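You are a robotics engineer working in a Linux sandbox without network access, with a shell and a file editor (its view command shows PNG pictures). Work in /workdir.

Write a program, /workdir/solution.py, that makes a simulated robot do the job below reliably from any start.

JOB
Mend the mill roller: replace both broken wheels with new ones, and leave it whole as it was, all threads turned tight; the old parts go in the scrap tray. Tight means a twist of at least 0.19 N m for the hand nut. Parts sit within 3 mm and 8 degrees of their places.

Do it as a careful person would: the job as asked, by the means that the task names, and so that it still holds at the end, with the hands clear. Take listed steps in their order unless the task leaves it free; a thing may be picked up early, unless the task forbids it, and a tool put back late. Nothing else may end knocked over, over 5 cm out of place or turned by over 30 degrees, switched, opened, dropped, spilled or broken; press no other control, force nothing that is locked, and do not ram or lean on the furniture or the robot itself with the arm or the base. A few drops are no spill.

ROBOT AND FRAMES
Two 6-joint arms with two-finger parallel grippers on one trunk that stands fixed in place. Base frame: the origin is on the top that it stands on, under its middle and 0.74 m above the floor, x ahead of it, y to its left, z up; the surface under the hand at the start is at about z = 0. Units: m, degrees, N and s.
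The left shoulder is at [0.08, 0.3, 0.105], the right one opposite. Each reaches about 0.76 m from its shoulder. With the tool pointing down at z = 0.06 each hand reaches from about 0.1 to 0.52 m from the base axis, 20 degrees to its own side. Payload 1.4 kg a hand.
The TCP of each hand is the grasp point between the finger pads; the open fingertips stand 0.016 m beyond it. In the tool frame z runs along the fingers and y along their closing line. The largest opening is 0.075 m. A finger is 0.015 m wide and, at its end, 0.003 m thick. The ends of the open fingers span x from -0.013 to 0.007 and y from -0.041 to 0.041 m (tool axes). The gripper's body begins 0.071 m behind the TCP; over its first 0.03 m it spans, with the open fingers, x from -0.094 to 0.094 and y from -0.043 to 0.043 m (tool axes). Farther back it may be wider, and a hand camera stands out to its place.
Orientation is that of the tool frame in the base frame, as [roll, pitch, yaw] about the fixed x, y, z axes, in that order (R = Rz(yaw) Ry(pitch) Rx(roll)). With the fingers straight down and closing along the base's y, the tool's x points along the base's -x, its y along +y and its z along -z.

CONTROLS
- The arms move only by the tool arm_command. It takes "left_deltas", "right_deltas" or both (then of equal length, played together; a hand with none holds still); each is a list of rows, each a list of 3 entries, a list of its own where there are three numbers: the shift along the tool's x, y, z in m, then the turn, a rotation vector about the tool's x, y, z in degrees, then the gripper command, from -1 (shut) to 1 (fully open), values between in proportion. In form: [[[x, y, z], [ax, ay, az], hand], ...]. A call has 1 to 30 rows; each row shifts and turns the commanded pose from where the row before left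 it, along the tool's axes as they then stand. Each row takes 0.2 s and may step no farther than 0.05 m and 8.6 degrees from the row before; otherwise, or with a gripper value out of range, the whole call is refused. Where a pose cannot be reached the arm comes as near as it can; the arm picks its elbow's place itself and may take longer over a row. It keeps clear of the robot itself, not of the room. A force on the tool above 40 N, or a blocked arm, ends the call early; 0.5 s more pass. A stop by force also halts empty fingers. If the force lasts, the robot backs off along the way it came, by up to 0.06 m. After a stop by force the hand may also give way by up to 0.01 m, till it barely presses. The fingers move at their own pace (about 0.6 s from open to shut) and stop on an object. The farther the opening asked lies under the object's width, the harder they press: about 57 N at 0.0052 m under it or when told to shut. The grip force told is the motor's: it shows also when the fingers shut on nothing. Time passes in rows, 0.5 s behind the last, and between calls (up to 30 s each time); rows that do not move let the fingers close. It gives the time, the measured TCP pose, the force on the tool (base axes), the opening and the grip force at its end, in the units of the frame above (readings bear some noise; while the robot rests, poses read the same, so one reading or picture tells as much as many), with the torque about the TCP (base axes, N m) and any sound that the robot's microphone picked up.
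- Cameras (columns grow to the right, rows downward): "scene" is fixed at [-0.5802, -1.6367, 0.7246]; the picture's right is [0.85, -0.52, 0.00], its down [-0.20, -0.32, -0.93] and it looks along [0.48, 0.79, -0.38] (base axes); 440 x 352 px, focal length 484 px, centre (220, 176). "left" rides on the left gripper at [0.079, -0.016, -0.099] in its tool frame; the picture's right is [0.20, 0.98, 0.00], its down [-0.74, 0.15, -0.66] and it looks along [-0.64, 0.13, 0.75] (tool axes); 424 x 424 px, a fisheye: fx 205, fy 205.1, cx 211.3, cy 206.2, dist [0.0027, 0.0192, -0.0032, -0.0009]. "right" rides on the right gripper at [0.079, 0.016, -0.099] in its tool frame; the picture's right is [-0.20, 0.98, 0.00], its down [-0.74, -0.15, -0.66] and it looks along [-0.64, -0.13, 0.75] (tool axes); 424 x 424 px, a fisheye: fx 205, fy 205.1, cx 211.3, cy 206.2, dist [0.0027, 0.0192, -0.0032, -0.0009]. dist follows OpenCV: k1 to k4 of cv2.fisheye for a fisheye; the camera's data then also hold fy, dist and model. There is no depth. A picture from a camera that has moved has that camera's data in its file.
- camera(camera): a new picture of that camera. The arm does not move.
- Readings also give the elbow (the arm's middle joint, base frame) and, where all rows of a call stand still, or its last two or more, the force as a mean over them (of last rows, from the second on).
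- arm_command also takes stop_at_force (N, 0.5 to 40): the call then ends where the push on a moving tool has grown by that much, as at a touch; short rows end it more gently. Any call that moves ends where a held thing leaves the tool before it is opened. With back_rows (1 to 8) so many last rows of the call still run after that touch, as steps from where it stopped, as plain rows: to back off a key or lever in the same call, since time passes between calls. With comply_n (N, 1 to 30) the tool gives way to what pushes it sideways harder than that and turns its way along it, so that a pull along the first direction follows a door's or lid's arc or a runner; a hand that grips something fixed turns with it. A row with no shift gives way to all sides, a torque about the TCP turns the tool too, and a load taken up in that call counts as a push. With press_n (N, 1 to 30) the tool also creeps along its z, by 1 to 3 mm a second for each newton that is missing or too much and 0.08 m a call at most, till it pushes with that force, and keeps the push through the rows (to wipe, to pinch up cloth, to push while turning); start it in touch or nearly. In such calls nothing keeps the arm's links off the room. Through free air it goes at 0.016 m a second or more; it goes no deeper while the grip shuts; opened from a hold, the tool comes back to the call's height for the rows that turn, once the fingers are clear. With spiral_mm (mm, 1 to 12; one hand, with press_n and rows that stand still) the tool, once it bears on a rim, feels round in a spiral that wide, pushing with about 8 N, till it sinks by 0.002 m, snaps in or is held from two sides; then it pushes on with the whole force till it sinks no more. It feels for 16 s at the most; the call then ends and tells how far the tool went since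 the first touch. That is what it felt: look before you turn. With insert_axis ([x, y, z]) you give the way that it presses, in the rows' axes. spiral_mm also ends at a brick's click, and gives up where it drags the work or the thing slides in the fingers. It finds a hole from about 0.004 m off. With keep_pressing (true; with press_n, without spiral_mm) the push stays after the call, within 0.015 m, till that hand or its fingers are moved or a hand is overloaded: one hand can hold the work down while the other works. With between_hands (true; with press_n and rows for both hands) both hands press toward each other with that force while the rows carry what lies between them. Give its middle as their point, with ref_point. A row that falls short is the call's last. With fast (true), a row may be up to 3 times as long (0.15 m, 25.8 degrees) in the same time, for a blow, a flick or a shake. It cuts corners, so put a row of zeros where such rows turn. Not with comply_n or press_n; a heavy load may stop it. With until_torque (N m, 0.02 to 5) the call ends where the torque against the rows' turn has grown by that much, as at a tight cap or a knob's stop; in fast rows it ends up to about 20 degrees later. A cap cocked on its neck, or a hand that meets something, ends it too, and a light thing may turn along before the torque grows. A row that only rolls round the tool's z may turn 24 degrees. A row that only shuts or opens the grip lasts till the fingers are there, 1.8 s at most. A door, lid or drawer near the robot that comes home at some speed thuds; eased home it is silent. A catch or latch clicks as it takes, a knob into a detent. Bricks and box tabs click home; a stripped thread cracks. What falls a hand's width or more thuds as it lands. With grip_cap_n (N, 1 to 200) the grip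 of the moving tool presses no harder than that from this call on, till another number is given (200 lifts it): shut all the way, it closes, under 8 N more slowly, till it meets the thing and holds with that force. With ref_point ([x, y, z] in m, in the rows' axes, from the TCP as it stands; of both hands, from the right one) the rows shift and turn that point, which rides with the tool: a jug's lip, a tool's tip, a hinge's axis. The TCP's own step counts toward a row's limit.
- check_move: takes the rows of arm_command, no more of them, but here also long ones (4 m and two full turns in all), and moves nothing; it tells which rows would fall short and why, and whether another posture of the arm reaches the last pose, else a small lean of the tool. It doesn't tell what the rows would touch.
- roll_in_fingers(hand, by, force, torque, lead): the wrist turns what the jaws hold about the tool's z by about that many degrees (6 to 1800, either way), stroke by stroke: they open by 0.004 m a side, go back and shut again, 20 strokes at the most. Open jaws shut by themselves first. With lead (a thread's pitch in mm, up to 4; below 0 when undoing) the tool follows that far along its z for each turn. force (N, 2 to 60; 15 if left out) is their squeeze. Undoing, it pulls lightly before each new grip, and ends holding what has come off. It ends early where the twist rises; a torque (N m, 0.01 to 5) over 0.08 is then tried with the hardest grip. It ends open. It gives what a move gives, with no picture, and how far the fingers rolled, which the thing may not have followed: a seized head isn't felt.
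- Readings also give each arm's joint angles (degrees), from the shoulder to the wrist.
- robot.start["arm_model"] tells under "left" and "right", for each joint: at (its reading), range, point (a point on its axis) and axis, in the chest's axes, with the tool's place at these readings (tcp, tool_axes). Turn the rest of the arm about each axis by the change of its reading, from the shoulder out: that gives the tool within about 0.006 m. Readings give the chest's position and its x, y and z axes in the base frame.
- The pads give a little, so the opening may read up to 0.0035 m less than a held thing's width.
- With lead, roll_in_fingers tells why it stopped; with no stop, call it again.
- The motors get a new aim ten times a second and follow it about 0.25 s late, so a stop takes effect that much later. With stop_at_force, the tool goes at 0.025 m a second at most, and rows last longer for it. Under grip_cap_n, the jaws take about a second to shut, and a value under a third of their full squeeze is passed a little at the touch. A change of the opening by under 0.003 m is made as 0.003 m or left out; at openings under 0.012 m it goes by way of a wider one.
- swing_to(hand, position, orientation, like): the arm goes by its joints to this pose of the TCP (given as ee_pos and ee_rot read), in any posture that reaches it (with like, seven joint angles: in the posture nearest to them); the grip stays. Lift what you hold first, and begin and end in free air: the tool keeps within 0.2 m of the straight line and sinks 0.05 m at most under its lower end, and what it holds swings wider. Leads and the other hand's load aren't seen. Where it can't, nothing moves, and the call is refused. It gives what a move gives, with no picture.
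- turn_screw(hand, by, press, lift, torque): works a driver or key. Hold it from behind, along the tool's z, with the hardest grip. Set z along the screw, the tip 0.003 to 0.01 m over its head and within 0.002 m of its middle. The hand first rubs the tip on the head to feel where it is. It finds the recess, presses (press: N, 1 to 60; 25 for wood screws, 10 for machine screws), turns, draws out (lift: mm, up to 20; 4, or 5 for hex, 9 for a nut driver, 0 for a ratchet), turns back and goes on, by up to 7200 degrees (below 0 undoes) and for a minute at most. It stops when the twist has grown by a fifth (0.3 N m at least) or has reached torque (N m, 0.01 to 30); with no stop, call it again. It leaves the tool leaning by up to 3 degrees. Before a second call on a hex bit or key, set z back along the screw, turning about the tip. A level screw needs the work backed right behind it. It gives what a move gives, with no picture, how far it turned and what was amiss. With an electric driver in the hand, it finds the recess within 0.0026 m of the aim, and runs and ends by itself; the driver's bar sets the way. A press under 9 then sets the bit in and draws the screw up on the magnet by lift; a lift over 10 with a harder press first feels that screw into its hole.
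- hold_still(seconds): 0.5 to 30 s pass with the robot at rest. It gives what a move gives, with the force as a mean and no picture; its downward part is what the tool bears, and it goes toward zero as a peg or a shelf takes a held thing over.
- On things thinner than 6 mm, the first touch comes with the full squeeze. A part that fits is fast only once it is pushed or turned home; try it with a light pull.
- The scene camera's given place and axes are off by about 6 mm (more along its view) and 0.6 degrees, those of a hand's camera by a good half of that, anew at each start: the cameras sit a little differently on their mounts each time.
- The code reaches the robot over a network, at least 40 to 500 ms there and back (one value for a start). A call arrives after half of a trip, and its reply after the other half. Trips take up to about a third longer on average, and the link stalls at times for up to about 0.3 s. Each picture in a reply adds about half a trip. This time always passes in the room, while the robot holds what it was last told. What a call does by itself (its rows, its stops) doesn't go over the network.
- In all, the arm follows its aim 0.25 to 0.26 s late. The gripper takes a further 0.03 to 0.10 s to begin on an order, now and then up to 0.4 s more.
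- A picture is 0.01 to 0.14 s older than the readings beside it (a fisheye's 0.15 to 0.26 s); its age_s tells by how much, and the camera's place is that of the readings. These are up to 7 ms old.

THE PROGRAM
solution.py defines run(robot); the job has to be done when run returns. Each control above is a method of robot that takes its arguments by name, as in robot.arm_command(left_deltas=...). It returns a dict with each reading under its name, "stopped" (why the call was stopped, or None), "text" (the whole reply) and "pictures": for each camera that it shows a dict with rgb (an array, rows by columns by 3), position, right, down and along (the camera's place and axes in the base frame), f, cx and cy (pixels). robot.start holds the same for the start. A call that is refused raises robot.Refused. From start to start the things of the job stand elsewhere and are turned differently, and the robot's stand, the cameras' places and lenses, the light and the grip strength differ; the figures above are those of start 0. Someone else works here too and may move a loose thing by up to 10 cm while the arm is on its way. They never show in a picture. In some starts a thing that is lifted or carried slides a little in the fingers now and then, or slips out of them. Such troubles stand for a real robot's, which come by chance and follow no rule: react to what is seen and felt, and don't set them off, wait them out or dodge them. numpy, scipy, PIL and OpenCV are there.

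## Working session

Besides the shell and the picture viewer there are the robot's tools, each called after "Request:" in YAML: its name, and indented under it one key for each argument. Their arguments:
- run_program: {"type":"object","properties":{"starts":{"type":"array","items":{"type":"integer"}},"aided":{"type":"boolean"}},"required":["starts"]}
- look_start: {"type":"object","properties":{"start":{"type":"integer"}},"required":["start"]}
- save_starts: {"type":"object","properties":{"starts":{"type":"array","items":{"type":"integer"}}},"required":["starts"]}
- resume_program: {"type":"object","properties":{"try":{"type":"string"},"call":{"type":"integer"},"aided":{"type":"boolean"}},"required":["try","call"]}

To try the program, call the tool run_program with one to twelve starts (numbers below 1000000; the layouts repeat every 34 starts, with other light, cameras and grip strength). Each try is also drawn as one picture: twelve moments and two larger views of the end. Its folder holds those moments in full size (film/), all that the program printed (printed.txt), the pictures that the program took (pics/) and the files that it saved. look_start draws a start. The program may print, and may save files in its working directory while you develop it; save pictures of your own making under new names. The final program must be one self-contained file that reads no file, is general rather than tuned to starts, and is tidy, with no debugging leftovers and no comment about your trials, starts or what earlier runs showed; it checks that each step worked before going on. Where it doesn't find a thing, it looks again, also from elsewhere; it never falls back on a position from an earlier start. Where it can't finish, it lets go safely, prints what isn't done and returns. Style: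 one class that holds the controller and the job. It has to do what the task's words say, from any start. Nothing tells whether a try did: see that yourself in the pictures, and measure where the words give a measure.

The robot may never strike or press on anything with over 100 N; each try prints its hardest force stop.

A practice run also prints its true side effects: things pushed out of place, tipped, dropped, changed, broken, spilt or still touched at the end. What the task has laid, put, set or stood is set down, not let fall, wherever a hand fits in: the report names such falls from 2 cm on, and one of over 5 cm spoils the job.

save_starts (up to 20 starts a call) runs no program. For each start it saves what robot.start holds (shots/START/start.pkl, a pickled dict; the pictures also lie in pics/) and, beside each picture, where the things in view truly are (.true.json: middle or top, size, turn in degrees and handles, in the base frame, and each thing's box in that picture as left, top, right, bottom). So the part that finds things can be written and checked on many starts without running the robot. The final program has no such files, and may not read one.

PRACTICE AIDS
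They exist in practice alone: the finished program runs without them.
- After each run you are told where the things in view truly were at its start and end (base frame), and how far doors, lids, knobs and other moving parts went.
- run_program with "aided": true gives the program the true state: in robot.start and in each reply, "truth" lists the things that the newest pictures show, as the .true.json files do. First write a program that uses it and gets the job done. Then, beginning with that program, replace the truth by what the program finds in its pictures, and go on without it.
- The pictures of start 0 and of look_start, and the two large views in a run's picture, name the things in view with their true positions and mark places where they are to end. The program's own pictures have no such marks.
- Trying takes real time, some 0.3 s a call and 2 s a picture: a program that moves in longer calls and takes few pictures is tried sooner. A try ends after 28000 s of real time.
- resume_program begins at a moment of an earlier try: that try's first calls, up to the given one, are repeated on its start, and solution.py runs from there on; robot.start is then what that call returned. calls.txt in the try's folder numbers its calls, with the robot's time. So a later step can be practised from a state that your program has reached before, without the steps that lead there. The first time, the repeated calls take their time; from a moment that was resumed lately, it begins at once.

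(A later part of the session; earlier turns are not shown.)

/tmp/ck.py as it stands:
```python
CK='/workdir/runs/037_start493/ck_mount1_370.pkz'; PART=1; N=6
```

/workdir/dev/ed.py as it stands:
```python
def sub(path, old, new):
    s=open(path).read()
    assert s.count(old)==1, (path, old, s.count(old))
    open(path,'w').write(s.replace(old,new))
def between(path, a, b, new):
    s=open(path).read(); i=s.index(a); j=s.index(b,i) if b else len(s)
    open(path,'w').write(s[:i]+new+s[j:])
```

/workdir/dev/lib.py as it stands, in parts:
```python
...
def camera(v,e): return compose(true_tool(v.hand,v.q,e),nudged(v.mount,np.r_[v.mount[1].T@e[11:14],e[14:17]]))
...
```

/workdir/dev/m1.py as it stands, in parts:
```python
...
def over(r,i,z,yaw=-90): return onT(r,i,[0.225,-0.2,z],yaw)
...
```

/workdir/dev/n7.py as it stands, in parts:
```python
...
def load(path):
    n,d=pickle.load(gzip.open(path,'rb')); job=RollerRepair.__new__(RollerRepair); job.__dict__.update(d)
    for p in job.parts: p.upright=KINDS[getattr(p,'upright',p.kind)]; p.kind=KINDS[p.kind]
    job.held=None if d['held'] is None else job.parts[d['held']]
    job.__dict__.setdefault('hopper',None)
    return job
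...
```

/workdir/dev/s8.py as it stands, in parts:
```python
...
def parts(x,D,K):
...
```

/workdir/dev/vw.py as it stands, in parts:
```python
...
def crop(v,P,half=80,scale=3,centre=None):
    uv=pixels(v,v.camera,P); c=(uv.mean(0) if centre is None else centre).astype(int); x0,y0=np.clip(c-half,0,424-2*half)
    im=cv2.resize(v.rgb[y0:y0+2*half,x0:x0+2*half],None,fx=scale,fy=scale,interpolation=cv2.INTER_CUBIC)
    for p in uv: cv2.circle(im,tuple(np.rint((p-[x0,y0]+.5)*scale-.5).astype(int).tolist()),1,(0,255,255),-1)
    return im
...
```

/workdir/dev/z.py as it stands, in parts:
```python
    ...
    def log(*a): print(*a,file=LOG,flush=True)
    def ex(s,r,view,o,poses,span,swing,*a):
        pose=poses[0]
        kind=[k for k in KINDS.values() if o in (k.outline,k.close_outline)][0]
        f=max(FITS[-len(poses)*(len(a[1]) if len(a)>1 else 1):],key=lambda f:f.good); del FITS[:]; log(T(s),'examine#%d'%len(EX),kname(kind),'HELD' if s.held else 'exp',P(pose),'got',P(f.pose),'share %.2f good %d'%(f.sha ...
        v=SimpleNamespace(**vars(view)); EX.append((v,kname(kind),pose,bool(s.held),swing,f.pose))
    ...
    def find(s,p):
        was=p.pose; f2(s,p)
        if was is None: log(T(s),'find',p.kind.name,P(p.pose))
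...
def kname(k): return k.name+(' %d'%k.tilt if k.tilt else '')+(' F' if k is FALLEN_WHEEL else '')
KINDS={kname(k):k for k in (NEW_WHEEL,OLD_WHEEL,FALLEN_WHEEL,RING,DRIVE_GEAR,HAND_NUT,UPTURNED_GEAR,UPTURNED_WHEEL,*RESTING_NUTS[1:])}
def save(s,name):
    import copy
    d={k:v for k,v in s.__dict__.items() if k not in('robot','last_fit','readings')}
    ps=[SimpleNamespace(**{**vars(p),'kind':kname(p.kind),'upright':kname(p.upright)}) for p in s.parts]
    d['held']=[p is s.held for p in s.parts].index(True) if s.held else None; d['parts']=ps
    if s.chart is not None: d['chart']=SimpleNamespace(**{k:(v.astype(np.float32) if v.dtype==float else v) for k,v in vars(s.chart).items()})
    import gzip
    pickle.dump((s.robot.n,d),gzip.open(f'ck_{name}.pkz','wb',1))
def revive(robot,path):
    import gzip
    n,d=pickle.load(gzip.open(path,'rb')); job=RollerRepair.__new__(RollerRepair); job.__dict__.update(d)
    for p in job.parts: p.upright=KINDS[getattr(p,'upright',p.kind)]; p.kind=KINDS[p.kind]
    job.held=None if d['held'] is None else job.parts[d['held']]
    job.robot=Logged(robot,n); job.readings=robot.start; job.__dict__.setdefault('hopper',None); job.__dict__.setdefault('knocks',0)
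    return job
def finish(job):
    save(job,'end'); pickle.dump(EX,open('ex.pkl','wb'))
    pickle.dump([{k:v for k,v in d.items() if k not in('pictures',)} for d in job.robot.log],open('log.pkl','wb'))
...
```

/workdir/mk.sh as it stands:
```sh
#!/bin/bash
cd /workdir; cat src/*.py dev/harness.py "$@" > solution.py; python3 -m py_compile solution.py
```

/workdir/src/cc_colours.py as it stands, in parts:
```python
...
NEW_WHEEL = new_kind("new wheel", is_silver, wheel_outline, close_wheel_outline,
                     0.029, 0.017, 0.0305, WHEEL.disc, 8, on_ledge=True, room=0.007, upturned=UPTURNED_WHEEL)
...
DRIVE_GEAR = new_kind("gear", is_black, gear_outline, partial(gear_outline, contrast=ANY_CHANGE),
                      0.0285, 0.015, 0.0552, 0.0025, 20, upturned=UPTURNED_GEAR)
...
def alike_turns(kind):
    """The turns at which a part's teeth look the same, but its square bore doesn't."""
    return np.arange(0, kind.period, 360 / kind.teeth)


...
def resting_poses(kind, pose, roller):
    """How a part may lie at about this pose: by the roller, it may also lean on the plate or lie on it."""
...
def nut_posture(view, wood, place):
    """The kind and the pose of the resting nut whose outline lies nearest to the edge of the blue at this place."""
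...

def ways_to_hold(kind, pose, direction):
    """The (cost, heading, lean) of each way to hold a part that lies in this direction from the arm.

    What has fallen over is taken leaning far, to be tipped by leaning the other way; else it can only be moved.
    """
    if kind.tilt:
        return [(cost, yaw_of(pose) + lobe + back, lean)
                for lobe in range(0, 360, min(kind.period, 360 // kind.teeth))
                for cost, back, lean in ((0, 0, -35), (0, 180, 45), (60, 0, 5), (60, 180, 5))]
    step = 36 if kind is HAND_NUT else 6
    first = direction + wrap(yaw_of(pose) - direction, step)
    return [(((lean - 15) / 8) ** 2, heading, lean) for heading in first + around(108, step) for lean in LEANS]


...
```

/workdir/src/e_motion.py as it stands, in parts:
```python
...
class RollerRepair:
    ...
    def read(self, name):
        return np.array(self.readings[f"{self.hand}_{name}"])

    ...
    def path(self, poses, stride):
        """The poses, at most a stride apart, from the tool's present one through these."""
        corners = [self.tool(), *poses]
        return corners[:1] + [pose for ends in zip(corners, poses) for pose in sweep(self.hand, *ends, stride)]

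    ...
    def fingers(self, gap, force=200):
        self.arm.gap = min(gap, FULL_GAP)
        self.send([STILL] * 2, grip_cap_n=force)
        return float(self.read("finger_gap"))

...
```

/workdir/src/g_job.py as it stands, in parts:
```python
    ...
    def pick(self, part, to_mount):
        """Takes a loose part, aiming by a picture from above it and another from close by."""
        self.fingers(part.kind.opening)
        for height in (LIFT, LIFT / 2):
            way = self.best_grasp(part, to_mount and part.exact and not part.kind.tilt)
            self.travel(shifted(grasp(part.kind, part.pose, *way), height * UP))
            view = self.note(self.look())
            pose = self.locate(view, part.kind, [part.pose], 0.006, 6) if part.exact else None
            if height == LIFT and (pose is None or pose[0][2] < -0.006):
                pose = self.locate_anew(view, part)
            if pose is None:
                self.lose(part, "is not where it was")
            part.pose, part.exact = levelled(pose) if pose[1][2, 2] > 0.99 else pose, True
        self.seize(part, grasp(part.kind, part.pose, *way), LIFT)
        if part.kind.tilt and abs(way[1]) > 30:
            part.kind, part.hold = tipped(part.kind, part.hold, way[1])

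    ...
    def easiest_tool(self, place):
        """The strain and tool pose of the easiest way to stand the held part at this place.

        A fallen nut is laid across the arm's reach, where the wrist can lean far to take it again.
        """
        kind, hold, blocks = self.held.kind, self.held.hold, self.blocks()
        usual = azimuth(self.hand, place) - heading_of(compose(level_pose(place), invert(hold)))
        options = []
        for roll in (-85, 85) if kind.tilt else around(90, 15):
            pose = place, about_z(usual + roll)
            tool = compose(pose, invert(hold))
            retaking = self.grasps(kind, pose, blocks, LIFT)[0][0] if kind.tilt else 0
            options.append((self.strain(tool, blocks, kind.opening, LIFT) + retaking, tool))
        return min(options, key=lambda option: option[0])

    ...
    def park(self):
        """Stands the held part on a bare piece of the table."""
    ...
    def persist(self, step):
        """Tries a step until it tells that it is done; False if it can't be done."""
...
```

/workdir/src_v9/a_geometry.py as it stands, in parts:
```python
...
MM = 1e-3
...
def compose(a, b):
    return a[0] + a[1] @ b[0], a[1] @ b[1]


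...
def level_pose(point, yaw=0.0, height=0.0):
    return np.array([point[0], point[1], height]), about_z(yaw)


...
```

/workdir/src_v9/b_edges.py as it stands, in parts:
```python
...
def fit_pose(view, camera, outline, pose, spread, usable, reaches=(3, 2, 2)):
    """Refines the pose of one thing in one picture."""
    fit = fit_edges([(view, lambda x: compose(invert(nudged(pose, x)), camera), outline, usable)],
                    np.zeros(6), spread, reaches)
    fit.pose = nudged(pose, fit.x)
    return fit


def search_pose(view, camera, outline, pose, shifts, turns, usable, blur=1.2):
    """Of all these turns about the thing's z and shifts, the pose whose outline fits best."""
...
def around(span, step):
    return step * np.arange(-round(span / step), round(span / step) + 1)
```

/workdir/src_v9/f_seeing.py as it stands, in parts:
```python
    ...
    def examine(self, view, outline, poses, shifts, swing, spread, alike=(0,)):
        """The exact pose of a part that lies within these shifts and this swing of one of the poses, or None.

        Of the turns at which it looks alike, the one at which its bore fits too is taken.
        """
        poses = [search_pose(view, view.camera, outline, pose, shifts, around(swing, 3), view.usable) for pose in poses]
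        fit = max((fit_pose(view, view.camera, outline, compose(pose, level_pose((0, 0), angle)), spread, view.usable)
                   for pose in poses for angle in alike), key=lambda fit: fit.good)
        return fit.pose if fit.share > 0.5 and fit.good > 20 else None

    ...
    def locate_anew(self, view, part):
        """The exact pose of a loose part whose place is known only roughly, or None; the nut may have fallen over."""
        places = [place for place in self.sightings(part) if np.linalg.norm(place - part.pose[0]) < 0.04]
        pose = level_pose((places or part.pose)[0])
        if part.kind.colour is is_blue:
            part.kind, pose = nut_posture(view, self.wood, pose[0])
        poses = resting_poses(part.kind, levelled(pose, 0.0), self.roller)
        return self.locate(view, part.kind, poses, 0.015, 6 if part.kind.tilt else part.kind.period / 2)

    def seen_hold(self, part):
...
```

View /workdir/runs/045_start493/film.png

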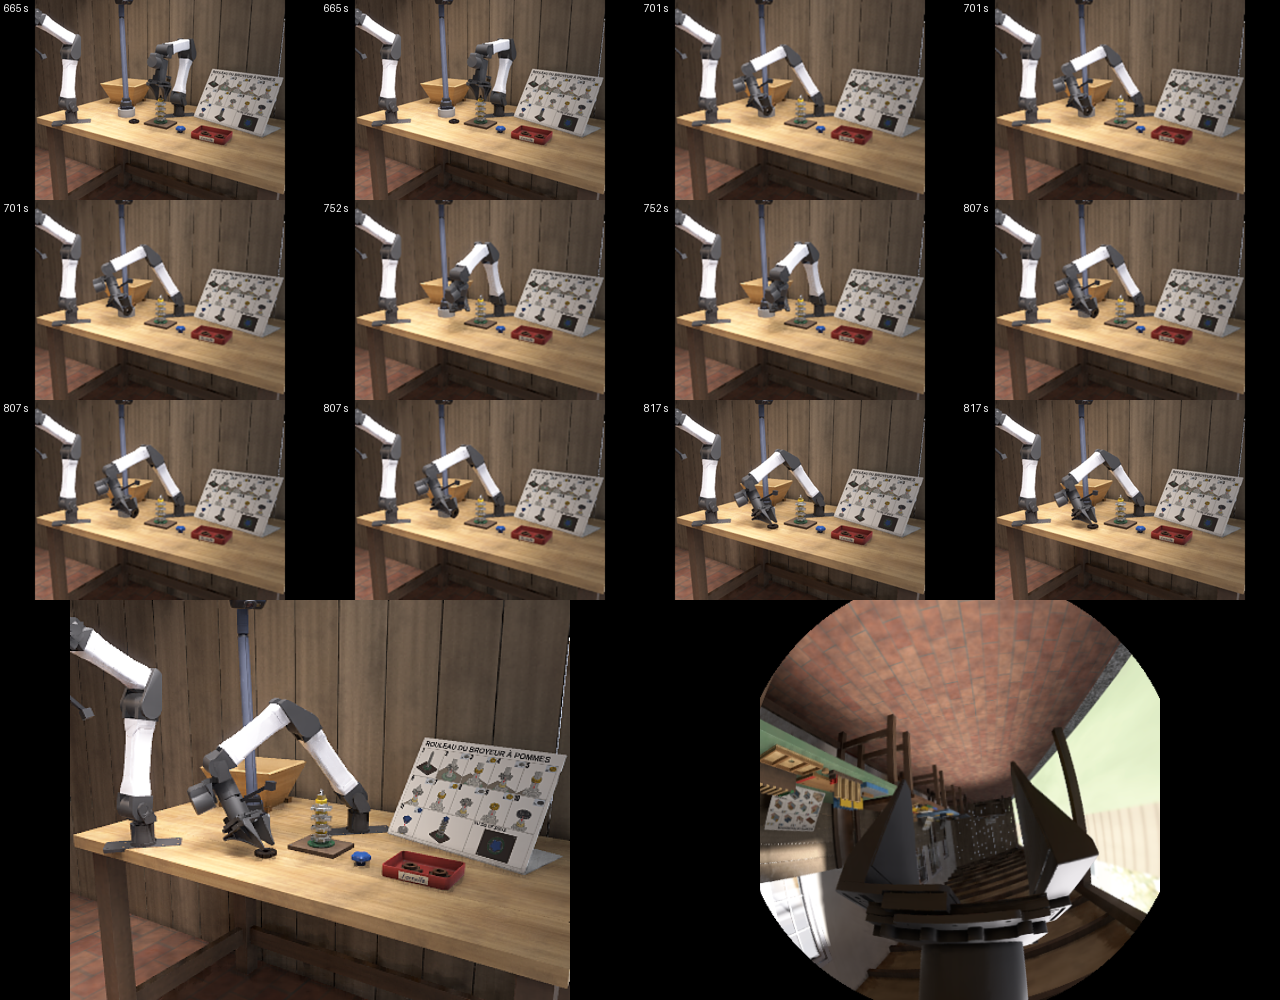

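```bash
cd /workdir && python3 - <<'E'
import pickle, numpy as np
np.set_printoptions(precision=3,suppress=True,linewidth=200)
L=pickle.load(open('runs/045_start493/log.pkl','rb'))
for d in L:
    if (d.get('n',0)>=419 or 380<=d.get('n',0)<=386) and 'left_force' in d:
        c=d['call']; print(d['n'],len(c[1].get('left_deltas',[])),{k:v for k,v in c[1].items() if k not in('left_deltas','insert_axis')},d.get('time_s'),d['left_ee_pos'],d['left_force'],d['left_joint angles'],d['left_finger_gap'],d['left_grasp_force'],d['stopped'],[k for k in d if 'reach' in k])
print(L[-3]['text'][:900])
E
```

```text
380 20 {} 701.1 [0.1994, -0.0137, 0.106] [0.1, 4.7, -2.7] [85.8, 29.6, 0.0, 84.0, 81.6, 120.5, -55.9] 0.055 38.7 None []
382 5 {} 703.2 [0.1989, -0.0087, 0.056] [0.3, -0.2, -1.2] [86.1, 32.2, 0.0, 92.5, 71.6, 121.3, -56.3] 0.055 38.2 None []
383 2 {} 704.3 [0.1985, -0.0112, 0.0526] [0.8, 3.6, -2.0] [86.2, 33.4, 0.0, 91.6, 72.0, 121.3, -56.3] 0.055 38.8 None []
384 8 {'press_n': 4} 706.6 [0.2008, -0.0108, 0.0457] [-0.5, -0.3, 2.7] [86.3, 34.5, 0.0, 92.4, 70.7, 122.6, -56.2] 0.055 38.1 None []
385 2 {'grip_cap_n': 6} 707.7 [0.2011, -0.0104, 0.0455] [-0.3, -0.3, 3.7] [86.3, 34.5, 0.0, 92.6, 70.7, 122.8, -56.2] 0.0555 7.7 None []
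386 23 {'press_n': 6} 713.0 [0.1757, -0.0262, 0.0249] [-1.3, 2.7, 5.6] [90.4, 40.1, 0.0, 88.9, 71.1, 122.4, -51.7] 0.0552 6.9 None []
419 7 {} 785.2 [0.1505, 0.0346, 0.0755] [0.7, -0.1, -3.6] [84.0, -19.9, 0.0, 139.0, 27.7, 122.1, 44.2] 0.0554 39.2 None []
420 19 {} 807.4 [0.2493, 0.0144, 0.1041] [-0.2, 3.6, -2.7] [76.1, 29.8, 0.0, 84.0, 81.5, 120.3, -55.4] 0.0554 39.5 None []
422 5 {} 810.0 [0.2558, 0.025, 0.0597] [-0.6, 1.8, 2.7] [75.8, 33.2, 0.0, 91.9, 73.7, 123.4, -56.5] 0.049 37.0 None []
423 2 {} 811.6 [0.2535, 0.0252, 0.0614] [0.3, 1.1, 7.6] [76.3, 33.2, 0.0, 91.9, 74.3, 123.9, -56.4] 0.0449 39.4 None []
424 8 {'press_n': 4} 813.9 [0.2535, 0.025, 0.0617] [-0.8, 0.9, 6.9] [76.3, 33.1, 0.0, 91.9, 74.3, 123.9, -56.4] 0.0445 37.7 None []
425 2 {'grip_cap_n': 6} 815.0 [0.2537, 0.0236, 0.0618] [-1.7, 2.4, 6.3] [76.2, 33.2, 0.0, 91.4, 74.4, 123.5, -56.4] 0.0441 2.8 None []
426 23 {'press_n': 6} 816.9 [0.2428, 0.0107, 0.052] [0.5, -1.3, -0.9] [77.7, 35.0, 0.0, 89.6, 73.6, 121.2, -55.0] 0.034 0.1 stopped in row 6 (left hand): the held thing left the tool; the commanded pose is now the measured one []
time_s: 813.9
left_ee_pos: [0.2535, 0.025, 0.0617]
left_ee_rot: [178.9, -38.4, 41.8]
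left_force: [-0.8, 0.9, 6.9]
left_mean force: [-0.34, 0.73, 6.24]
left_ft_torque: [0.04, 0.11, 0.04]
left_finger_gap: 0.0445
left_grasp_force: 37.7
left_joint angles: [76.3, 33.1, 0.0, 91.9, 74.3, 123.9, -56.4]
left_elbow: [0.0988, 0.1401, 0.3259]
right_ee_pos: [0.2517, -0.5014, 0.3259]
right_ee_rot: [-179.8, 38.8, 134.8]
right_force: [-0.9, 0.6, -2.5]
right_mean force: [-0.28, 1.05, -1.47]
right_ft_torque: [0.02, -0.01, -0.04]
right_finger_gap: 0.075
right_grasp_force: 0.1
right_joint angles: [-46.6, -8.7, 0.0, 68.6, 81.3, 89.3, -1.1]
right_elbow: [0.0461, -0.2849, 0.3659]
left joints allow a turn about the tool's z of: [60.0, -180.0]
chest position: [0.0001, -0.0001, 0.1049]
chest axes: [[1.0, 0.0, 0.0001], [0.0, 1.0, 0.0], [-0.0001, 0.0, 1.0]]
```

```bash
cd /workdir && sed -n 95,202p src/b_edges.py
```

```text
    """Where the edge samples lie in the picture, and their outward normals there."""
    uv = pixels(view, camera, outline.points)
    along = pixels(view, camera, outline.points + 1e-4 * outline.tangents) - uv
    along /= np.linalg.norm(along, axis=1, keepdims=True) + 1e-12
    return uv, along[:, ::-1] * [-1, 1]


def edge_strengths(view, uv, normals, contrast, steps):
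    """How strongly the colour changes as expected, at each step along each normal."""
    across = normals[:, ::-1] * [1, -1]
    spots = (uv[:, None, None] + steps[None, :, None, None] * normals[:, None, None]
             + np.array([-0.7, 0, 0.7])[None, None, :, None] * across[:, None, None])
    profile = sample(view.rgb, spots).mean(2)
    slope = 2 * ndimage.gaussian_filter1d(profile, 1.2, axis=1, order=1)
    signed = (slope * contrast[:, None]).sum(-1)
    strength = np.where(contrast.any(1)[:, None], signed, np.linalg.norm(slope, axis=-1))
    return strength / (profile.mean((1, 2))[:, None] + 20)


def match_edges(view, camera, outline, reach, usable):
    """Finds each edge sample in the picture, within reach pixels of where it is expected."""
    uv, normals = edge_pixels(view, camera, outline)
    shown = within(usable, uv)
    uv, normals = uv[shown], normals[shown]
    steps = np.arange(-reach - 2, reach + 2.01, 0.5)
    strength = edge_strengths(view, uv, normals, outline.contrast[shown], steps)
    score = strength * np.exp(-0.5 * (steps / reach) ** 2)
    score[:, :4] = score[:, -4:] = -1
    rows, best = np.arange(len(uv)), score.argmax(1)
    before, peak, after = strength[rows, best - 1], strength[rows, best], strength[rows, best + 1]
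    offset = 0.5 * (before - after) / np.minimum(before - 2 * peak + after, -1e-9)
    found = (np.abs(offset) <= 1) & (peak > 0.025)
    return SimpleNamespace(points=outline.points[shown], normals=normals, tags=outline.tags[shown],
                           uv=uv + (steps[best] + 0.5 * np.clip(offset, -1, 1))[:, None] * normals,
                           weights=found * np.clip(peak / 0.08, 0, 1))


def misfit(view, camera, match):
    return ((pixels(view, camera, match.points) - match.uv) * match.normals).sum(1)


def fit_edges(sights, x, spread, reaches, prior=None):
    """Adjusts x so that model outlines fall on the pictures' edges.

    A sight is (view, camera, outline, usable): camera(x) is the camera's pose in the model's
    frame, outline(eye) the edges seen from there, usable the pixels that may show them.
    """
    x, spread = np.array(x, float), np.asarray(spread, float)
    prior = x.copy() if prior is None else prior
    for reach in reaches:
        matches = [match_edges(view, camera(x), outline(camera(x)[0]), reach, usable)
                   for view, camera, outline, usable in sights]
        trust = np.concatenate([match.weights for match in matches])

        def misfits(y):
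            return np.concatenate([misfit(view, camera(y), match)
                                   for (view, camera, _, _), match in zip(sights, matches)])

        errors = misfits(x)
        slopes = np.stack([misfits(x + step) - errors for step in 0.01 * np.diag(spread)], 1) / 0.01
        step = np.zeros(len(x))
        for scale in (0.6 * reach, 0.4 * reach, 0.25 * reach, 0.2 * reach):
            weights = trust / (1 + ((errors + slopes @ step) / scale) ** 2) / 0.5 ** 2
            stiffness = slopes.T @ (weights[:, None] * slopes) + np.eye(len(x))
            step = -np.linalg.solve(stiffness, slopes.T @ (weights * errors) + (x - prior) / spread)
        x += step * spread
    errors = misfits(x)
    good = (np.abs(errors) < 0.7) & (trust > 0)
    tags = np.concatenate([match.tags for match in matches])
    return SimpleNamespace(x=x, good=int(good.sum()), share=good.sum() / max(len(good), 1),
                           shares={tag: good[tags == tag].mean() for tag in set(tags)},
                           spread=spread * np.sqrt(np.diag(np.linalg.inv(stiffness))), matches=matches)


def fit_pose(view, camera, outline, pose, spread, usable, reaches=(3, 2, 2)):
    """Refines the pose of one thing in one picture."""
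    fit = fit_edges([(view, lambda x: compose(invert(nudged(pose, x)), camera), outline, usable)],
                    np.zeros(6), spread, reaches)
    fit.pose = nudged(pose, fit.x)
    return fit


def search_pose(view, camera, outline, pose, shifts, turns, usable, blur=1.2):
    """Of all these turns about the thing's z and shifts, the pose whose outline fits best."""
    smooth = cv2.GaussianBlur(view.rgb.astype(np.float32), (0, 0), blur)
    level = smooth.mean(2, keepdims=True) + 20
    slopes = np.dstack([np.gradient(smooth, axis=1) / level, np.gradient(smooth, axis=0) / level])
    results = []
    for angle in turns:
        turned = pose[0], pose[1] @ about_z(angle)
        local = compose(invert(turned), camera)
        model = outline(local[0])
        normals = edge_pixels(view, local, model)[1]
        uv = pixels(view, local, model.points[None] + shifts[:, None])
        found = sample(slopes, uv)
        slope = found[..., :3] * normals[:, :1] + found[..., 3:] * normals[:, 1:]
        strength = np.where(model.contrast.any(1), (slope * model.contrast).sum(-1), np.linalg.norm(slope, axis=-1))
        scores = (np.clip(strength / 0.15, -1, 1) * within(usable, uv)).mean(1)
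        results.append((scores.max(), shifted(turned, turned[1] @ shifts[scores.argmax()])))
    return max(results, key=lambda result: result[0])[1]


def grid(*axes):
    return np.stack(np.meshgrid(*axes, indexing="ij"), -1).reshape(-1, len(axes))


def around(span, step):
    return step * np.arange(-round(span / step), round(span / step) + 1)
```

```bash
cd /workdir && python3 - <<'E'
import sys; sys.path.insert(0,'dev')
from ed import *
sub('src/b_edges.py','''def grid(*axes):''','''def best_fit(view, outline, poses, shifts, swing, spread, alike):
    """The best fit of an outline within these shifts and this swing of one of the poses.

    Of the turns at which a part looks alike, the one at which its bore fits too is taken.
    """
    poses = [search_pose(view, view.camera, outline, pose, shifts, around(swing, 3), view.usable) for pose in poses]
    return max((fit_pose(view, view.camera, outline, compose(pose, level_pose((0, 0), angle)), spread, view.usable)
                for pose in poses for angle in alike), key=lambda fit: fit.good)


def grid(*axes):''')
between('src/f_seeing.py','''        """The exact pose of a part that lies within these shifts''','''        return fit.pose if fit.share''','''        """The exact pose of a part that lies within these shifts and this swing of one of the poses, or None."""
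        fit = best_fit(view, outline, poses, shifts, swing, spread, alike)
''')
sub('src/cc_colours.py','''def ways_to_hold(''','''def disc_posture(view, kind, poses):
    """The kind and the pose of a wheel or gear near one of these poses: upright, unless it clearly isn't."""
    shifts = MM * grid(around(15, 1.2), around(15, 1.2), [0])
    upright, upturned = (best_fit(view, option.outline, poses, shifts, 45, (3, 3, 3, 1, 1, 3), alike_turns(kind))
                         for option in (kind, kind.upturned))
    return (kind.upturned, upturned.pose) if upturned.good > 1.1 * upright.good + 2 else (kind, upright.pose)


def ways_to_hold(''')
sub('src/f_seeing.py','''            part.kind, pose = nut_posture(view, self.wood, pose[0])
''','''            part.kind, pose = nut_posture(view, self.wood, pose[0])
        elif part.upright.upturned and part.last_place is not None:
            part.kind, pose = disc_posture(view, part.upright, resting_poses(part.kind, pose, self.roller))
''')
sub('src/f_seeing.py',"or None; the nut may have fallen over.","or None; it may have fallen over.")
E
cat > /tmp/d1.py <<'E'
import glob,time
exec(open('/workdir/dev/n7.py').read().split("if __name__=='__main__':\n  job")[0])
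shifts = MM * grid(around(15, 1.2), around(15, 1.2), [0])
for d in sys.argv[1:]:
    for i,(v,k,pose,held,swing,got) in enumerate(pickle.load(open(d+'/ex.pkl','rb'))):
        if held or not k.startswith(('gear','new wheel')) or got[0][2]>0.03: continue
        kind=DRIVE_GEAR if k.startswith('gear') else NEW_WHEEL
        if v.camera[0][2]-got[0][2]<0.165 and '04' not in d: continue
        p=level_pose(got[0]+[0.004,-0.003,0]) if got[1][2,2]>0.99 and got[0][2]<0.006 else got
        t=time.time()
        f=[best_fit(v,o.outline,[p],shifts,45,(3,3,3,1,1,3),alike_turns(kind)) for o in (kind,kind.upturned)]
        print(d[5:],i,k,'h %.0f'%(v.camera[0][2]/MM),[(x.good,round(float(x.pose[0][2]/MM),1)) for x in f],'FLIP' if f[1].good>1.1*f[0].good+2 else '','%.1fs'%(time.time()-t),flush=True)
E
python3 /tmp/d1.py runs/045_start493 runs/041_start493 runs/043_start493 runs/037_start* 2>&1 | head -120
```

```text
045_start493 0 gear h 93 [(85, -2.8), (53, -4.9)]  0.8s
045_start493 1 gear h 60 [(54, -1.6), (48, -2.1)]  0.8s
045_start493 2 gear 180 h 97 [(53, 4.1), (79, -2.9)] FLIP 0.8s
045_start493 3 gear 180 h 64 [(49, -2.0), (60, -1.1)] FLIP 0.8s
045_start493 4 gear h 94 [(86, -2.7), (51, -3.7)]  0.8s
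045_start493 5 gear h 57 [(58, -1.3), (38, -1.6)]  0.8s
041_start493 0 gear h 157 [(88, -0.2), (80, -5.3)]  0.8s
041_start493 1 gear h 127 [(78, -0.1), (69, -5.5)]  0.8s
041_start493 2 gear h 186 [(89, 0.3), (67, -4.8)]  0.8s
041_start493 3 gear h 149 [(83, 0.7), (64, -4.7)]  0.8s
041_start493 4 gear h 187 [(87, -0.1), (70, -5.3)]  0.8s
041_start493 5 gear h 124 [(84, 0.2), (63, -5.3)]  0.8s
041_start493 6 gear h 178 [(23, -0.7), (27, 3.1)]  0.8s
041_start493 7 gear h 158 [(64, 5.2), (83, -0.3)] FLIP 0.8s
041_start493 8 gear h 121 [(67, 6.2), (88, 0.5)] FLIP 0.8s
041_start493 9 gear h 148 [(83, -0.9), (66, -5.9)]  0.8s
041_start493 10 gear h 116 [(84, -0.2), (66, -5.6)]  0.8s
041_start493 12 gear h 158 [(22, -1.3), (22, 0.4)]  0.8s
043_start493 0 gear h 167 [(84, -0.5), (72, -5.5)]  0.8s
043_start493 1 gear h 134 [(85, 0.2), (71, -5.3)]  0.8s
043_start493 2 gear h 205 [(86, 7.8), (65, 3.3)]  0.8s
043_start493 3 gear h 159 [(82, 8.7), (68, 3.7)]  0.8s
043_start493 4 gear h 176 [(84, -0.3), (68, -5.3)]  0.8s
043_start493 5 gear h 134 [(87, 0.0), (70, -5.5)]  0.8s
043_start493 6 gear h 165 [(88, 0.2), (68, -5.4)]  0.8s
043_start493 7 gear h 137 [(86, 0.2), (71, -5.3)]  0.8s
043_start493 8 gear h 166 [(28, -1.0), (26, -1.1)]  0.8s
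043_start493 9 gear h 206 [(79, 7.5), (64, 2.5)]  0.8s
043_start493 10 gear h 151 [(84, 8.1), (60, 3.4)]  0.8s
043_start493 11 gear h 200 [(84, 7.1), (70, 2.0)]  0.8s
043_start493 12 gear h 156 [(85, 7.7), (66, 2.8)]  0.8s
043_start493 13 gear h 157 [(84, -0.3), (69, -5.5)]  0.8s
043_start493 14 gear h 126 [(83, -0.0), (68, -5.7)]  0.8s
043_start493 15 gear h 149 [(52, 8.8), (35, 4.9)]  0.8s
043_start493 16 gear h 142 [(83, 9.0), (66, 3.9)]  0.8s
043_start493 17 gear h 164 [(86, -0.7), (68, -6.0)]  0.8s
043_start493 18 gear h 133 [(86, -0.2), (69, -5.6)]  0.8s
043_start493 19 gear h 205 [(85, 1.9), (71, -3.4)]  0.8s
043_start493 20 gear h 161 [(79, 1.7), (68, -3.1)]  0.8s
043_start493 21 gear h 197 [(90, 1.7), (78, -3.6)]  0.8s
043_start493 22 gear h 170 [(88, 1.7), (71, -3.8)]  0.8s
043_start493 23 gear h 204 [(82, 14.2), (68, 9.1)]  0.8s
043_start493 24 gear h 180 [(81, 14.0), (65, 9.7)]  0.8s
043_start493 25 gear h 166 [(87, -0.1), (70, -5.4)]  0.7s
043_start493 26 gear h 133 [(86, 0.0), (72, -5.4)]  0.8s
043_start493 27 gear h 199 [(86, 8.0), (70, 3.4)]  0.8s
043_start493 28 gear h 167 [(86, 8.1), (68, 3.3)]  0.8s
043_start493 29 gear h 172 [(87, -0.1), (68, -5.3)]  0.8s
043_start493 30 gear h 139 [(88, -0.2), (71, -5.4)]  0.8s
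043_start493 32 gear h 205 [(77, 1.5), (70, -3.7)]  0.8s
043_start493 33 gear h 162 [(84, 1.3), (65, -3.9)]  0.8s
043_start493 34 gear h 186 [(88, 0.3), (70, -5.0)]  0.8s
043_start493 35 gear h 155 [(87, 0.3), (67, -5.1)]  0.8s
043_start493 36 gear h 204 [(86, 1.5), (69, -3.7)]  0.8s
043_start493 37 gear h 158 [(90, 1.2), (70, -4.1)]  0.8s
043_start493 38 gear h 204 [(35, -0.9), (25, -0.1)]  0.8s
043_start493 39 gear h 169 [(84, -0.9), (71, -5.8)]  0.8s
043_start493 40 gear h 125 [(87, -0.5), (71, -5.9)]  0.8s
043_start493 41 gear h 118 [(86, -1.6), (70, -6.7)]  0.8s
043_start493 42 gear h 87 [(77, -1.4), (41, -2.9)]  0.8s
043_start493 43 gear h 138 [(64, 8.5), (35, 8.3)]  0.8s
043_start493 44 gear h 144 [(84, 9.0), (65, 3.7)]  0.9s
Traceback (most recent call last):
  File "/tmp/d1.py", line 5, in <module>
    for i,(v,k,pose,held,swing,got) in enumerate(pickle.load(open(d+'/ex.pkl','rb'))):
                                                             ~~~~^^^^^^^^^^^^^^^^^^
FileNotFoundError: [Errno 2] No such file or directory: 'runs/037_start478/ex.pkl'
```

```bash
cd /workdir && python3 /tmp/d1.py $(for f in runs/037_*/ex.pkl runs/036_*/ex.pkl; do dirname $f; done) 2>&1 > /tmp/d1.out; wc -l /tmp/d1.out; grep FLIP /tmp/d1.out; python3 - <<'E'
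import re
for kind in ('gear','new wheel'):
    r=[]
    for l in open('/tmp/d1.out'):
        if kind in l:
            a,b=map(int,re.findall(r'\((\d+),',l)); r.append((round(b/a,2),a,b,l.split()[0]))
    print(kind,len(r),sorted(r)[-6:])
E
cat > dev/flip.py <<'E'
def run(robot):
    job=revive(robot,CK); part=job.parts[PART]
    up=part.kind; down=up.upturned
    fake=SimpleNamespace(**{**vars(down),'outline':up.outline,'grip':0.0005,'middle':0.004,'tilt':179}); KINDS[kname(fake)]=fake
    def upset():
        job.find(part)
        if not part.exact:
            job.pick(part,False); job.park()
        part.kind=fake
        job.pick(part,False); job.park(); part.last_place=part.pose[0]; print('upset',job.robot.n); return True
    def right():
        job.find(part)
        if not job.held: job.pick(part,False)
        t=part.kind.tilt; print('picked, tilt',t,job.robot.n); job.park(); return not t
    try:
        for k in range(N):
            job.persist(upset)
            job.persist(right if k<N-1 else partial(job.mount,part))
        job.persist(job.withdraw)
    except Exception: print(traceback.format_exc()[-900:])
    finally: finish(job)
E
echo "CK='/workdir/runs/037_start493/ck_mount6_282.pkz'; PART=6; N=3" > /tmp/ck.py; ./mk.sh dev/z.py /tmp/ck.py dev/flip.py
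```

```text
1 /tmp/d1.out
gear 0 []
new wheel 1 [(0.39, 113, 44, '036_start426')]
```

Request:
resume_program:
  try: "037_start493"
  call: 282

```text
start 493: the program ran to its end; ended at 1413 s after 408 calls; force stops 0; side effects: none; picture: runs/046_start493/film.png
truly, at the start (base frame, m): crusher wheel middle [0.194, 0.159, 0.034], turned 45.0 degrees; crusher wheel middle [0.194, 0.159, 0.061], turned 45.0 degrees; crusher wheel middle [0.169, -0.071, 0.009], turned -46.0 degrees; crusher wheel middle [0.277, 0.035, 0.009], turned 134.0 degrees; drive gear middle [0.194, 0.159, 0.141], turned 45.0 degrees; hand nut middle [0.196, 0.158, 0.163], turned 45.0 degrees; broken wheel middle [0.194, 0.159, 0.088], turned 45.0 degrees; broken wheel middle [0.194, 0.159, 0.115], turned 45.0 degrees; scrap top [0.431, 0.346, 0.004], turned 45.0 degrees; scrap tray middle [0.431, 0.346, 0.015], turned 45.0 degrees; leaflet middle [0.247, 0.558, 0.133], turned 29.0 degrees
truly, at the end (base frame, m): crusher wheel middle [0.195, 0.159, 0.035], turned 45.0 degrees; crusher wheel middle [0.195, 0.159, 0.061], turned 45.0 degrees; spacer middle [0.195, 0.159, 0.075], turned 45.0 degrees; crusher wheel middle [-0.083, 0.19, 0.009], turned -18.0 degrees; spacer middle [0.325, 0.114, 0.005], turned 25.0 degrees; crusher wheel middle [0.277, 0.035, 0.009], turned 134.0 degrees; spacer middle [0.283, 0.299, 0.005], turned 105.0 degrees; drive gear middle [0.135, 0.026, 0.008], turned 15.0 degrees; hand nut middle [0.332, 0.225, 0.014], turned 3.0 degrees; broken wheel middle [0.41, 0.323, 0.013], turned 109.0 degrees; broken wheel middle [0.46, 0.373, 0.013], turned 116.0 degrees; scrap top [0.431, 0.346, 0.004], turned 45.0 degrees; scrap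 tray middle [0.431, 0.346, 0.015], turned 45.0 degrees; leaflet middle [0.247, 0.558, 0.133], turned 29.0 degrees
upset 322
Trying again: the arm does not get to a pose
Trying again: the new wheel is not where it was
Trying again: the new wheel was missed by the fingers
Trying again: the arm does not get to a pose
Trying again: the new wheel is not where it was
Giving up: a new wheel was not found
Giving up: a new wheel was not found
Giving up: a new wheel was not found
Giving up: a new wheel was not found
Giving up: a new wheel was not found
```

```bash
cd /workdir && grep -v survey runs/046_start493/trace.txt | cut -c1-190 | head -50; ls runs/03[67]_*/ex.pkl | wc -l; cat /tmp/v1.py
```

```text
 283  521s grasp new wheel roll 14 lean 20
 285  528s examine#0 new wheel exp (163.5 -65.7 0.0|0.0 t0.0) got (166.5 -68.4 -3.2|-45.7 t0.4) share 1.00 good 104 
 285  528s grasp new wheel roll 10 lean 20
 287  531s examine#1 new wheel exp (166.5 -68.4 -3.2|-45.7 t0.0) got (165.6 -67.6 -2.5|-45.2 t0.6) share 0.97 good 93 
 293  539s press (2,) {'rows': 5}  [-0.2  2.   2. ]
 294  541s take gap 30.4 at (165.6 -67.6 -0.8|-45.2 t0.0) hold [ 2.72  0.   25.06]
 299  551s press (4,) {} (78.2 100.2 0.7|-36.1 t0.2) [-1.4  0.9  0.8]
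 302  555s grasp new wheel roll 49 lean 45
 304  558s examine#2 new wheel exp (78.2 100.2 0.0|-36.1 t0.0) got (75.3 99.7 -2.5|-36.7 t0.3) share 0.99 good 89 
 304  558s grasp new wheel roll 49 lean 45
 306  560s examine#3 new wheel exp (75.3 99.7 -2.5|-36.7 t0.0) got (76.4 99.8 -2.5|-37.2 t0.4) share 0.93 good 82 
 311  567s take gap 56.9 at (76.4 99.8 -2.5|-37.2 t0.0) hold [ 9.39  0.   14.66]
 318  587s press (4,) {} (-27.4 142.4 0.5|-25.6 t1.3) [-0.6 -0.7  3.8]
 320  594s press (6,) {'rows': 12} (-52.5 153.4 -18.5|-26.1 t2.4) [-2.1  0.5  7.4]
 323  598s grasp new wheel roll 23 lean 10
 325  603s examine#4 new wheel 180 exp (-55.5 152.9 0.0|-24.8 t0.0) got (-55.5 152.9 -3.0|-24.8 t0.4) share 0.97 good 113 
 325  603s grasp new wheel roll -77 lean -35
 327  610s examine#5 new wheel 180 exp (-55.5 152.9 -3.0|-24.8 t0.0) got (-57.2 154.6 -3.9|-24.5 t0.2) share 1.00 good 97 
 333  618s grasp new wheel roll 59 lean 45
 336  627s examine#6 new wheel 180 exp (-57.2 154.6 -3.9|-24.5 t0.0) got (-60.8 163.3 -3.7|-18.9 t0.7) share 0.64 good 74 
 336  627s grasp new wheel roll -67 lean 45
 339  637s examine#7 new wheel 180 exp (-60.8 163.3 -3.7|-18.9 t0.0) got (-54.6 161.3 -2.6|-18.0 t0.6) share 0.43 good 50 REJECT
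 342  644s find new wheel (-61.0 160.2 12.0|0.0 t0.0)
 343  646s grasp new wheel roll 23 lean 10
 345  650s examine#8 new wheel 180 exp (-59.8 161.0 0.0|-18.7 t0.0) got (-59.8 161.0 -3.8|-18.7 t0.5) share 0.92 good 107 
 345  650s grasp new wheel roll 67 lean 45
 347  655s examine#9 new wheel 180 exp (-59.8 161.0 -3.8|-18.7 t0.0) got (-60.6 164.7 -1.7|-18.6 t0.3) share 0.72 good 83 
 355  669s find new wheel (-65.0 175.6 12.0|0.0 t0.0)
 356  670s grasp new wheel roll 15 lean 5
 358  675s examine#10 new wheel 180 exp (-67.0 179.4 0.0|-22.1 t0.0) got (-67.0 179.5 -3.4|-22.1 t0.2) share 1.00 good 116 
 358  675s grasp new wheel roll -66 lean -35
 360  680s examine#11 new wheel 180 exp (-67.0 179.5 -3.4|-22.1 t0.0) got (-67.8 181.4 -3.2|-21.7 t0.2) share 1.00 good 90 
 367  690s grasp new wheel roll -65 lean 45
 370  702s examine#12 new wheel 180 exp (-67.8 181.4 -3.2|-21.7 t0.0) got (-68.9 188.5 -2.1|-20.6 t1.7) share 0.36 good 42 REJECT
 370  702s examine#13 new wheel 180 exp (-76.5 190.8 0.0|-18.7 t0.0) got (-76.4 190.8 -2.2|-18.8 t0.5) share 0.50 good 58 REJECT
 624 1264s == mount new wheel 6
2
exec(open('/workdir/dev/vw.py').read())
import sys
EX=pickle.load(open(sys.argv[1]+'/ex.pkl','rb'))
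ims=[]
for v,k,pose,held,sw,got in [EX[int(i)] for i in sys.argv[2:]]:
    o=KINDS[k].outline
    P=o(compose(invert(got),v.camera)[0]).points@got[1].T+got[0]
    ims.append(crop(v,P,45,4))
sheet(ims,4,'/workdir/pics/ex.png')
```

```bash
cd /workdir && cat > /tmp/lg.py <<'E'
import pickle, numpy as np, sys
L=pickle.load(open(sys.argv[1]+'/log.pkl','rb')); h=sys.argv[2]; R=[tuple(map(int,a.split('-'))) for a in sys.argv[3:]]
for d in L:
    if any(a<=d.get('n',0)<=b for a,b in R) and h+'_force' in d:
        c=d['call']; print(d['n'],len(c[1].get(h+'_deltas',[])),{k:v for k,v in c[1].items() if k not in(h+'_deltas','insert_axis')},d[h+'_ee_pos'],d[h+'_force'],d[h+'_joint angles'],d[h+'_finger_gap'],d[h+'_grasp_force'],d['stopped'] or '',[str(d[k])[:80] for k in d if 'reach' in k] or '')
E
python3 /tmp/lg.py runs/046_start493 left 326-333 346-353 359-367; python3 -c "
from PIL import Image
im=Image.open('runs/046_start493/film.png'); im.crop((0,600,1280,1000)).save('pics/t.png')"
```

```text
326 20 {} [-0.0557, 0.1557, 0.0639] [0.9, 0.0, 0.8] [159.3, 9.3, 0.0, 123.8, 72.2, 115.1, -35.9] 0.0411 0.1  
328 4 {} [-0.0501, 0.1511, 0.0419] [-2.2, -0.8, 9.0] [159.5, 13.6, 0.0, 127.0, 67.1, 117.9, -36.3] 0.0411 0.1  
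329 2 {} [-0.0505, 0.1509, 0.0408] [-2.7, 2.2, 15.6] [159.5, 13.6, 0.0, 127.2, 66.7, 117.9, -36.4] 0.0411 0.3  
330 2 {} [-0.0506, 0.1514, 0.0404] [0.6, 0.6, 16.2] [159.5, 13.2, 0.0, 127.4, 66.4, 117.6, -36.5] 0.0411 0.6  
331 6 {} [-0.0728, 0.16, 0.0613] [0.0, 0.5, -1.0] [157.7, 5.3, 0.0, 122.7, 69.0, 108.9, -37.3] 0.0411 0.0  
332 4 {} [-0.0465, 0.1548, 0.0422] [-0.1, 0.5, 2.5] [159.8, 12.4, 0.0, 128.1, 67.1, 117.2, -36.8] 0.0411 0.3  
333 2 {'grip_cap_n': 200} [-0.0472, 0.1544, 0.0411] [0.9, -0.9, 1.8] [159.8, 12.6, 0.0, 128.2, 66.7, 117.3, -36.8] 0.0741 0.1  
346 12 {} [-0.0608, 0.1587, 0.0584] [1.1, 1.0, -0.6] [159.6, -20.0, 0.0, 141.0, 63.5, 136.3, 102.1] 0.0411 0.1  
348 4 {} [-0.0617, 0.1576, 0.0369] [1.0, -1.4, 3.5] [161.6, -16.5, 0.0, 145.0, 58.1, 138.6, 105.0] 0.0413 0.5  
349 2 {} [-0.0615, 0.1583, 0.0361] [-2.0, -0.2, 6.5] [161.7, -17.1, 0.0, 145.5, 57.6, 138.5, 104.5] 0.0413 0.4  
350 2 {} [-0.062, 0.1588, 0.0357] [1.8, -1.2, 13.1] [161.8, -16.7, 0.0, 145.3, 57.7, 138.3, 104.3] 0.0413 0.2  
351 2 {} [-0.0616, 0.1588, 0.0352] [-1.3, -1.1, 17.1] [161.6, -16.7, 0.0, 145.4, 57.6, 138.2, 104.4] 0.0413 0.7  
352 7 {} [-0.0651, 0.1746, 0.076] [-0.5, 1.2, -1.3] [158.2, -23.0, 0.0, 136.1, 69.8, 128.6, 101.3] 0.0411 0.1  
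353 2 {'grip_cap_n': 200} [-0.0655, 0.1754, 0.0765] [-2.0, 0.3, 0.1] [158.5, -23.4, 0.0, 136.2, 69.7, 128.6, 101.3] 0.075 0.0  
359 16 {} [-0.0656, 0.1807, 0.0627] [0.2, -0.2, 2.1] [164.2, 11.0, 0.0, 122.1, 74.6, 111.4, -29.0] 0.0409 0.0  
361 4 {} [-0.0602, 0.1783, 0.0429] [-0.6, 1.3, 8.5] [164.7, 15.1, 0.0, 124.9, 70.6, 113.5, -29.0] 0.0409 0.4  
362 2 {} [-0.0619, 0.1788, 0.0411] [0.3, -0.4, 11.7] [165.0, 15.7, 0.0, 124.7, 70.5, 113.5, -28.6] 0.0409 0.0  
363 2 {} [-0.0615, 0.1789, 0.0407] [-4.2, -1.5, 15.0] [164.9, 15.0, 0.0, 125.1, 69.9, 113.4, -28.7] 0.0409 0.0  
364 2 {} [-0.0621, 0.1792, 0.0402] [0.0, -1.2, 20.3] [165.1, 15.3, 0.0, 125.0, 69.9, 113.3, -28.6] 0.0409 0.1  
365 6 {} [-0.0897, 0.1907, 0.057] [0.3, 0.3, -2.2] [163.9, 7.0, 0.0, 121.1, 70.0, 105.0, -28.4] 0.0409 0.0  
366 4 {} [-0.0604, 0.1812, 0.0416] [0.3, 0.3, 2.3] [164.8, 14.4, 0.0, 125.2, 70.2, 112.4, -28.8] 0.0409 0.2  
367 2 {'grip_cap_n': 200} [-0.0606, 0.1804, 0.041] [0.1, -0.2, 1.1] [164.9, 14.7, 0.0, 125.2, 70.1, 112.8, -28.8] 0.074 0.1  
```

View /workdir/pics/t.png

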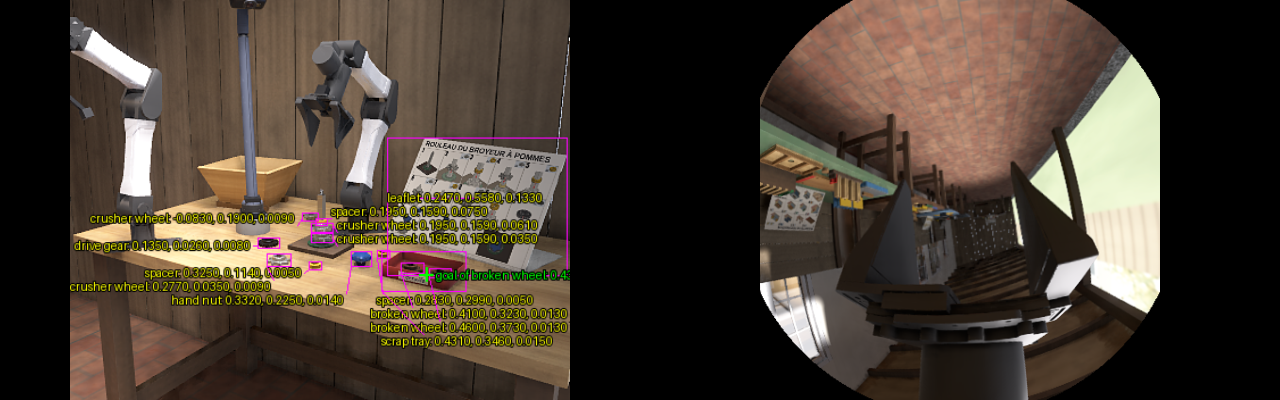

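```bash
cd /workdir && python3 - <<'E'
import sys; sys.path.insert(0,'dev')
from ed import *
sub('src/g_job.py','''                pose = self.locate_anew(view, part)
''','''                pose = self.locate_anew(view, part)
                self.fingers(part.kind.opening)
''')
sub('src/g_job.py','''        options = []
        for roll in (-85, 85) if kind.tilt else around(90, 15):''','''        options, fallen_nut = [], kind.tilt and kind.colour is is_blue
        for roll in (-85, 85) if fallen_nut else around(90, 15):''')
sub('src/g_job.py','LIFT)[0][0] if kind.tilt else 0','LIFT)[0][0] if fallen_nut else 0')
E
./mk.sh dev/z.py /tmp/ck.py dev/flip.py
```

```text
(no output)
```

Request:
resume_program:
  try: "037_start493"
  call: 282

```text
start 493: the program ran to its end; ended at 1406 s after 418 calls; force stops 0; side effects: none; picture: runs/047_start493/film.png
truly, at the start (base frame, m): crusher wheel middle [0.194, 0.159, 0.034], turned 45.0 degrees; crusher wheel middle [0.194, 0.159, 0.061], turned 45.0 degrees; crusher wheel middle [0.169, -0.071, 0.009], turned -46.0 degrees; crusher wheel middle [0.277, 0.035, 0.009], turned 134.0 degrees; drive gear middle [0.194, 0.159, 0.141], turned 45.0 degrees; hand nut middle [0.196, 0.158, 0.163], turned 45.0 degrees; broken wheel middle [0.194, 0.159, 0.088], turned 45.0 degrees; broken wheel middle [0.194, 0.159, 0.115], turned 45.0 degrees; scrap top [0.431, 0.346, 0.004], turned 45.0 degrees; scrap tray middle [0.431, 0.346, 0.015], turned 45.0 degrees; leaflet middle [0.247, 0.558, 0.133], turned 29.0 degrees
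truly, at the end (base frame, m): crusher wheel middle [0.195, 0.159, 0.035], turned 45.0 degrees; crusher wheel middle [0.195, 0.159, 0.061], turned 45.0 degrees; spacer middle [0.195, 0.159, 0.075], turned 45.0 degrees; crusher wheel middle [-0.109, 0.202, 0.009], turned -26.0 degrees; spacer middle [0.325, 0.114, 0.005], turned 25.0 degrees; crusher wheel middle [0.277, 0.035, 0.009], turned 134.0 degrees; spacer middle [0.283, 0.299, 0.005], turned 105.0 degrees; drive gear middle [0.135, 0.026, 0.008], turned 15.0 degrees; hand nut middle [0.332, 0.225, 0.014], turned 3.0 degrees; broken wheel middle [0.41, 0.323, 0.013], turned 109.0 degrees; broken wheel middle [0.46, 0.373, 0.013], turned 116.0 degrees; scrap top [0.431, 0.346, 0.004], turned 45.0 degrees; scrap tray middle [0.431, 0.346, 0.015], turned 45.0 degrees; leaflet middle [0.247, 0.558, 0.133], turned 29.0 degrees
Trying again: stopped in row 3 (left hand): the arm was blocked (forearm on something outside); the commanded pose is now the measured one
Trying again: the new wheel is not where it was
Giving up: a new wheel was not found
Giving up: a new wheel was not found
Giving up: a new wheel was not found
Giving up: a new wheel was not found
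Giving up: a new wheel was not found
Giving up: a new wheel was not found
```

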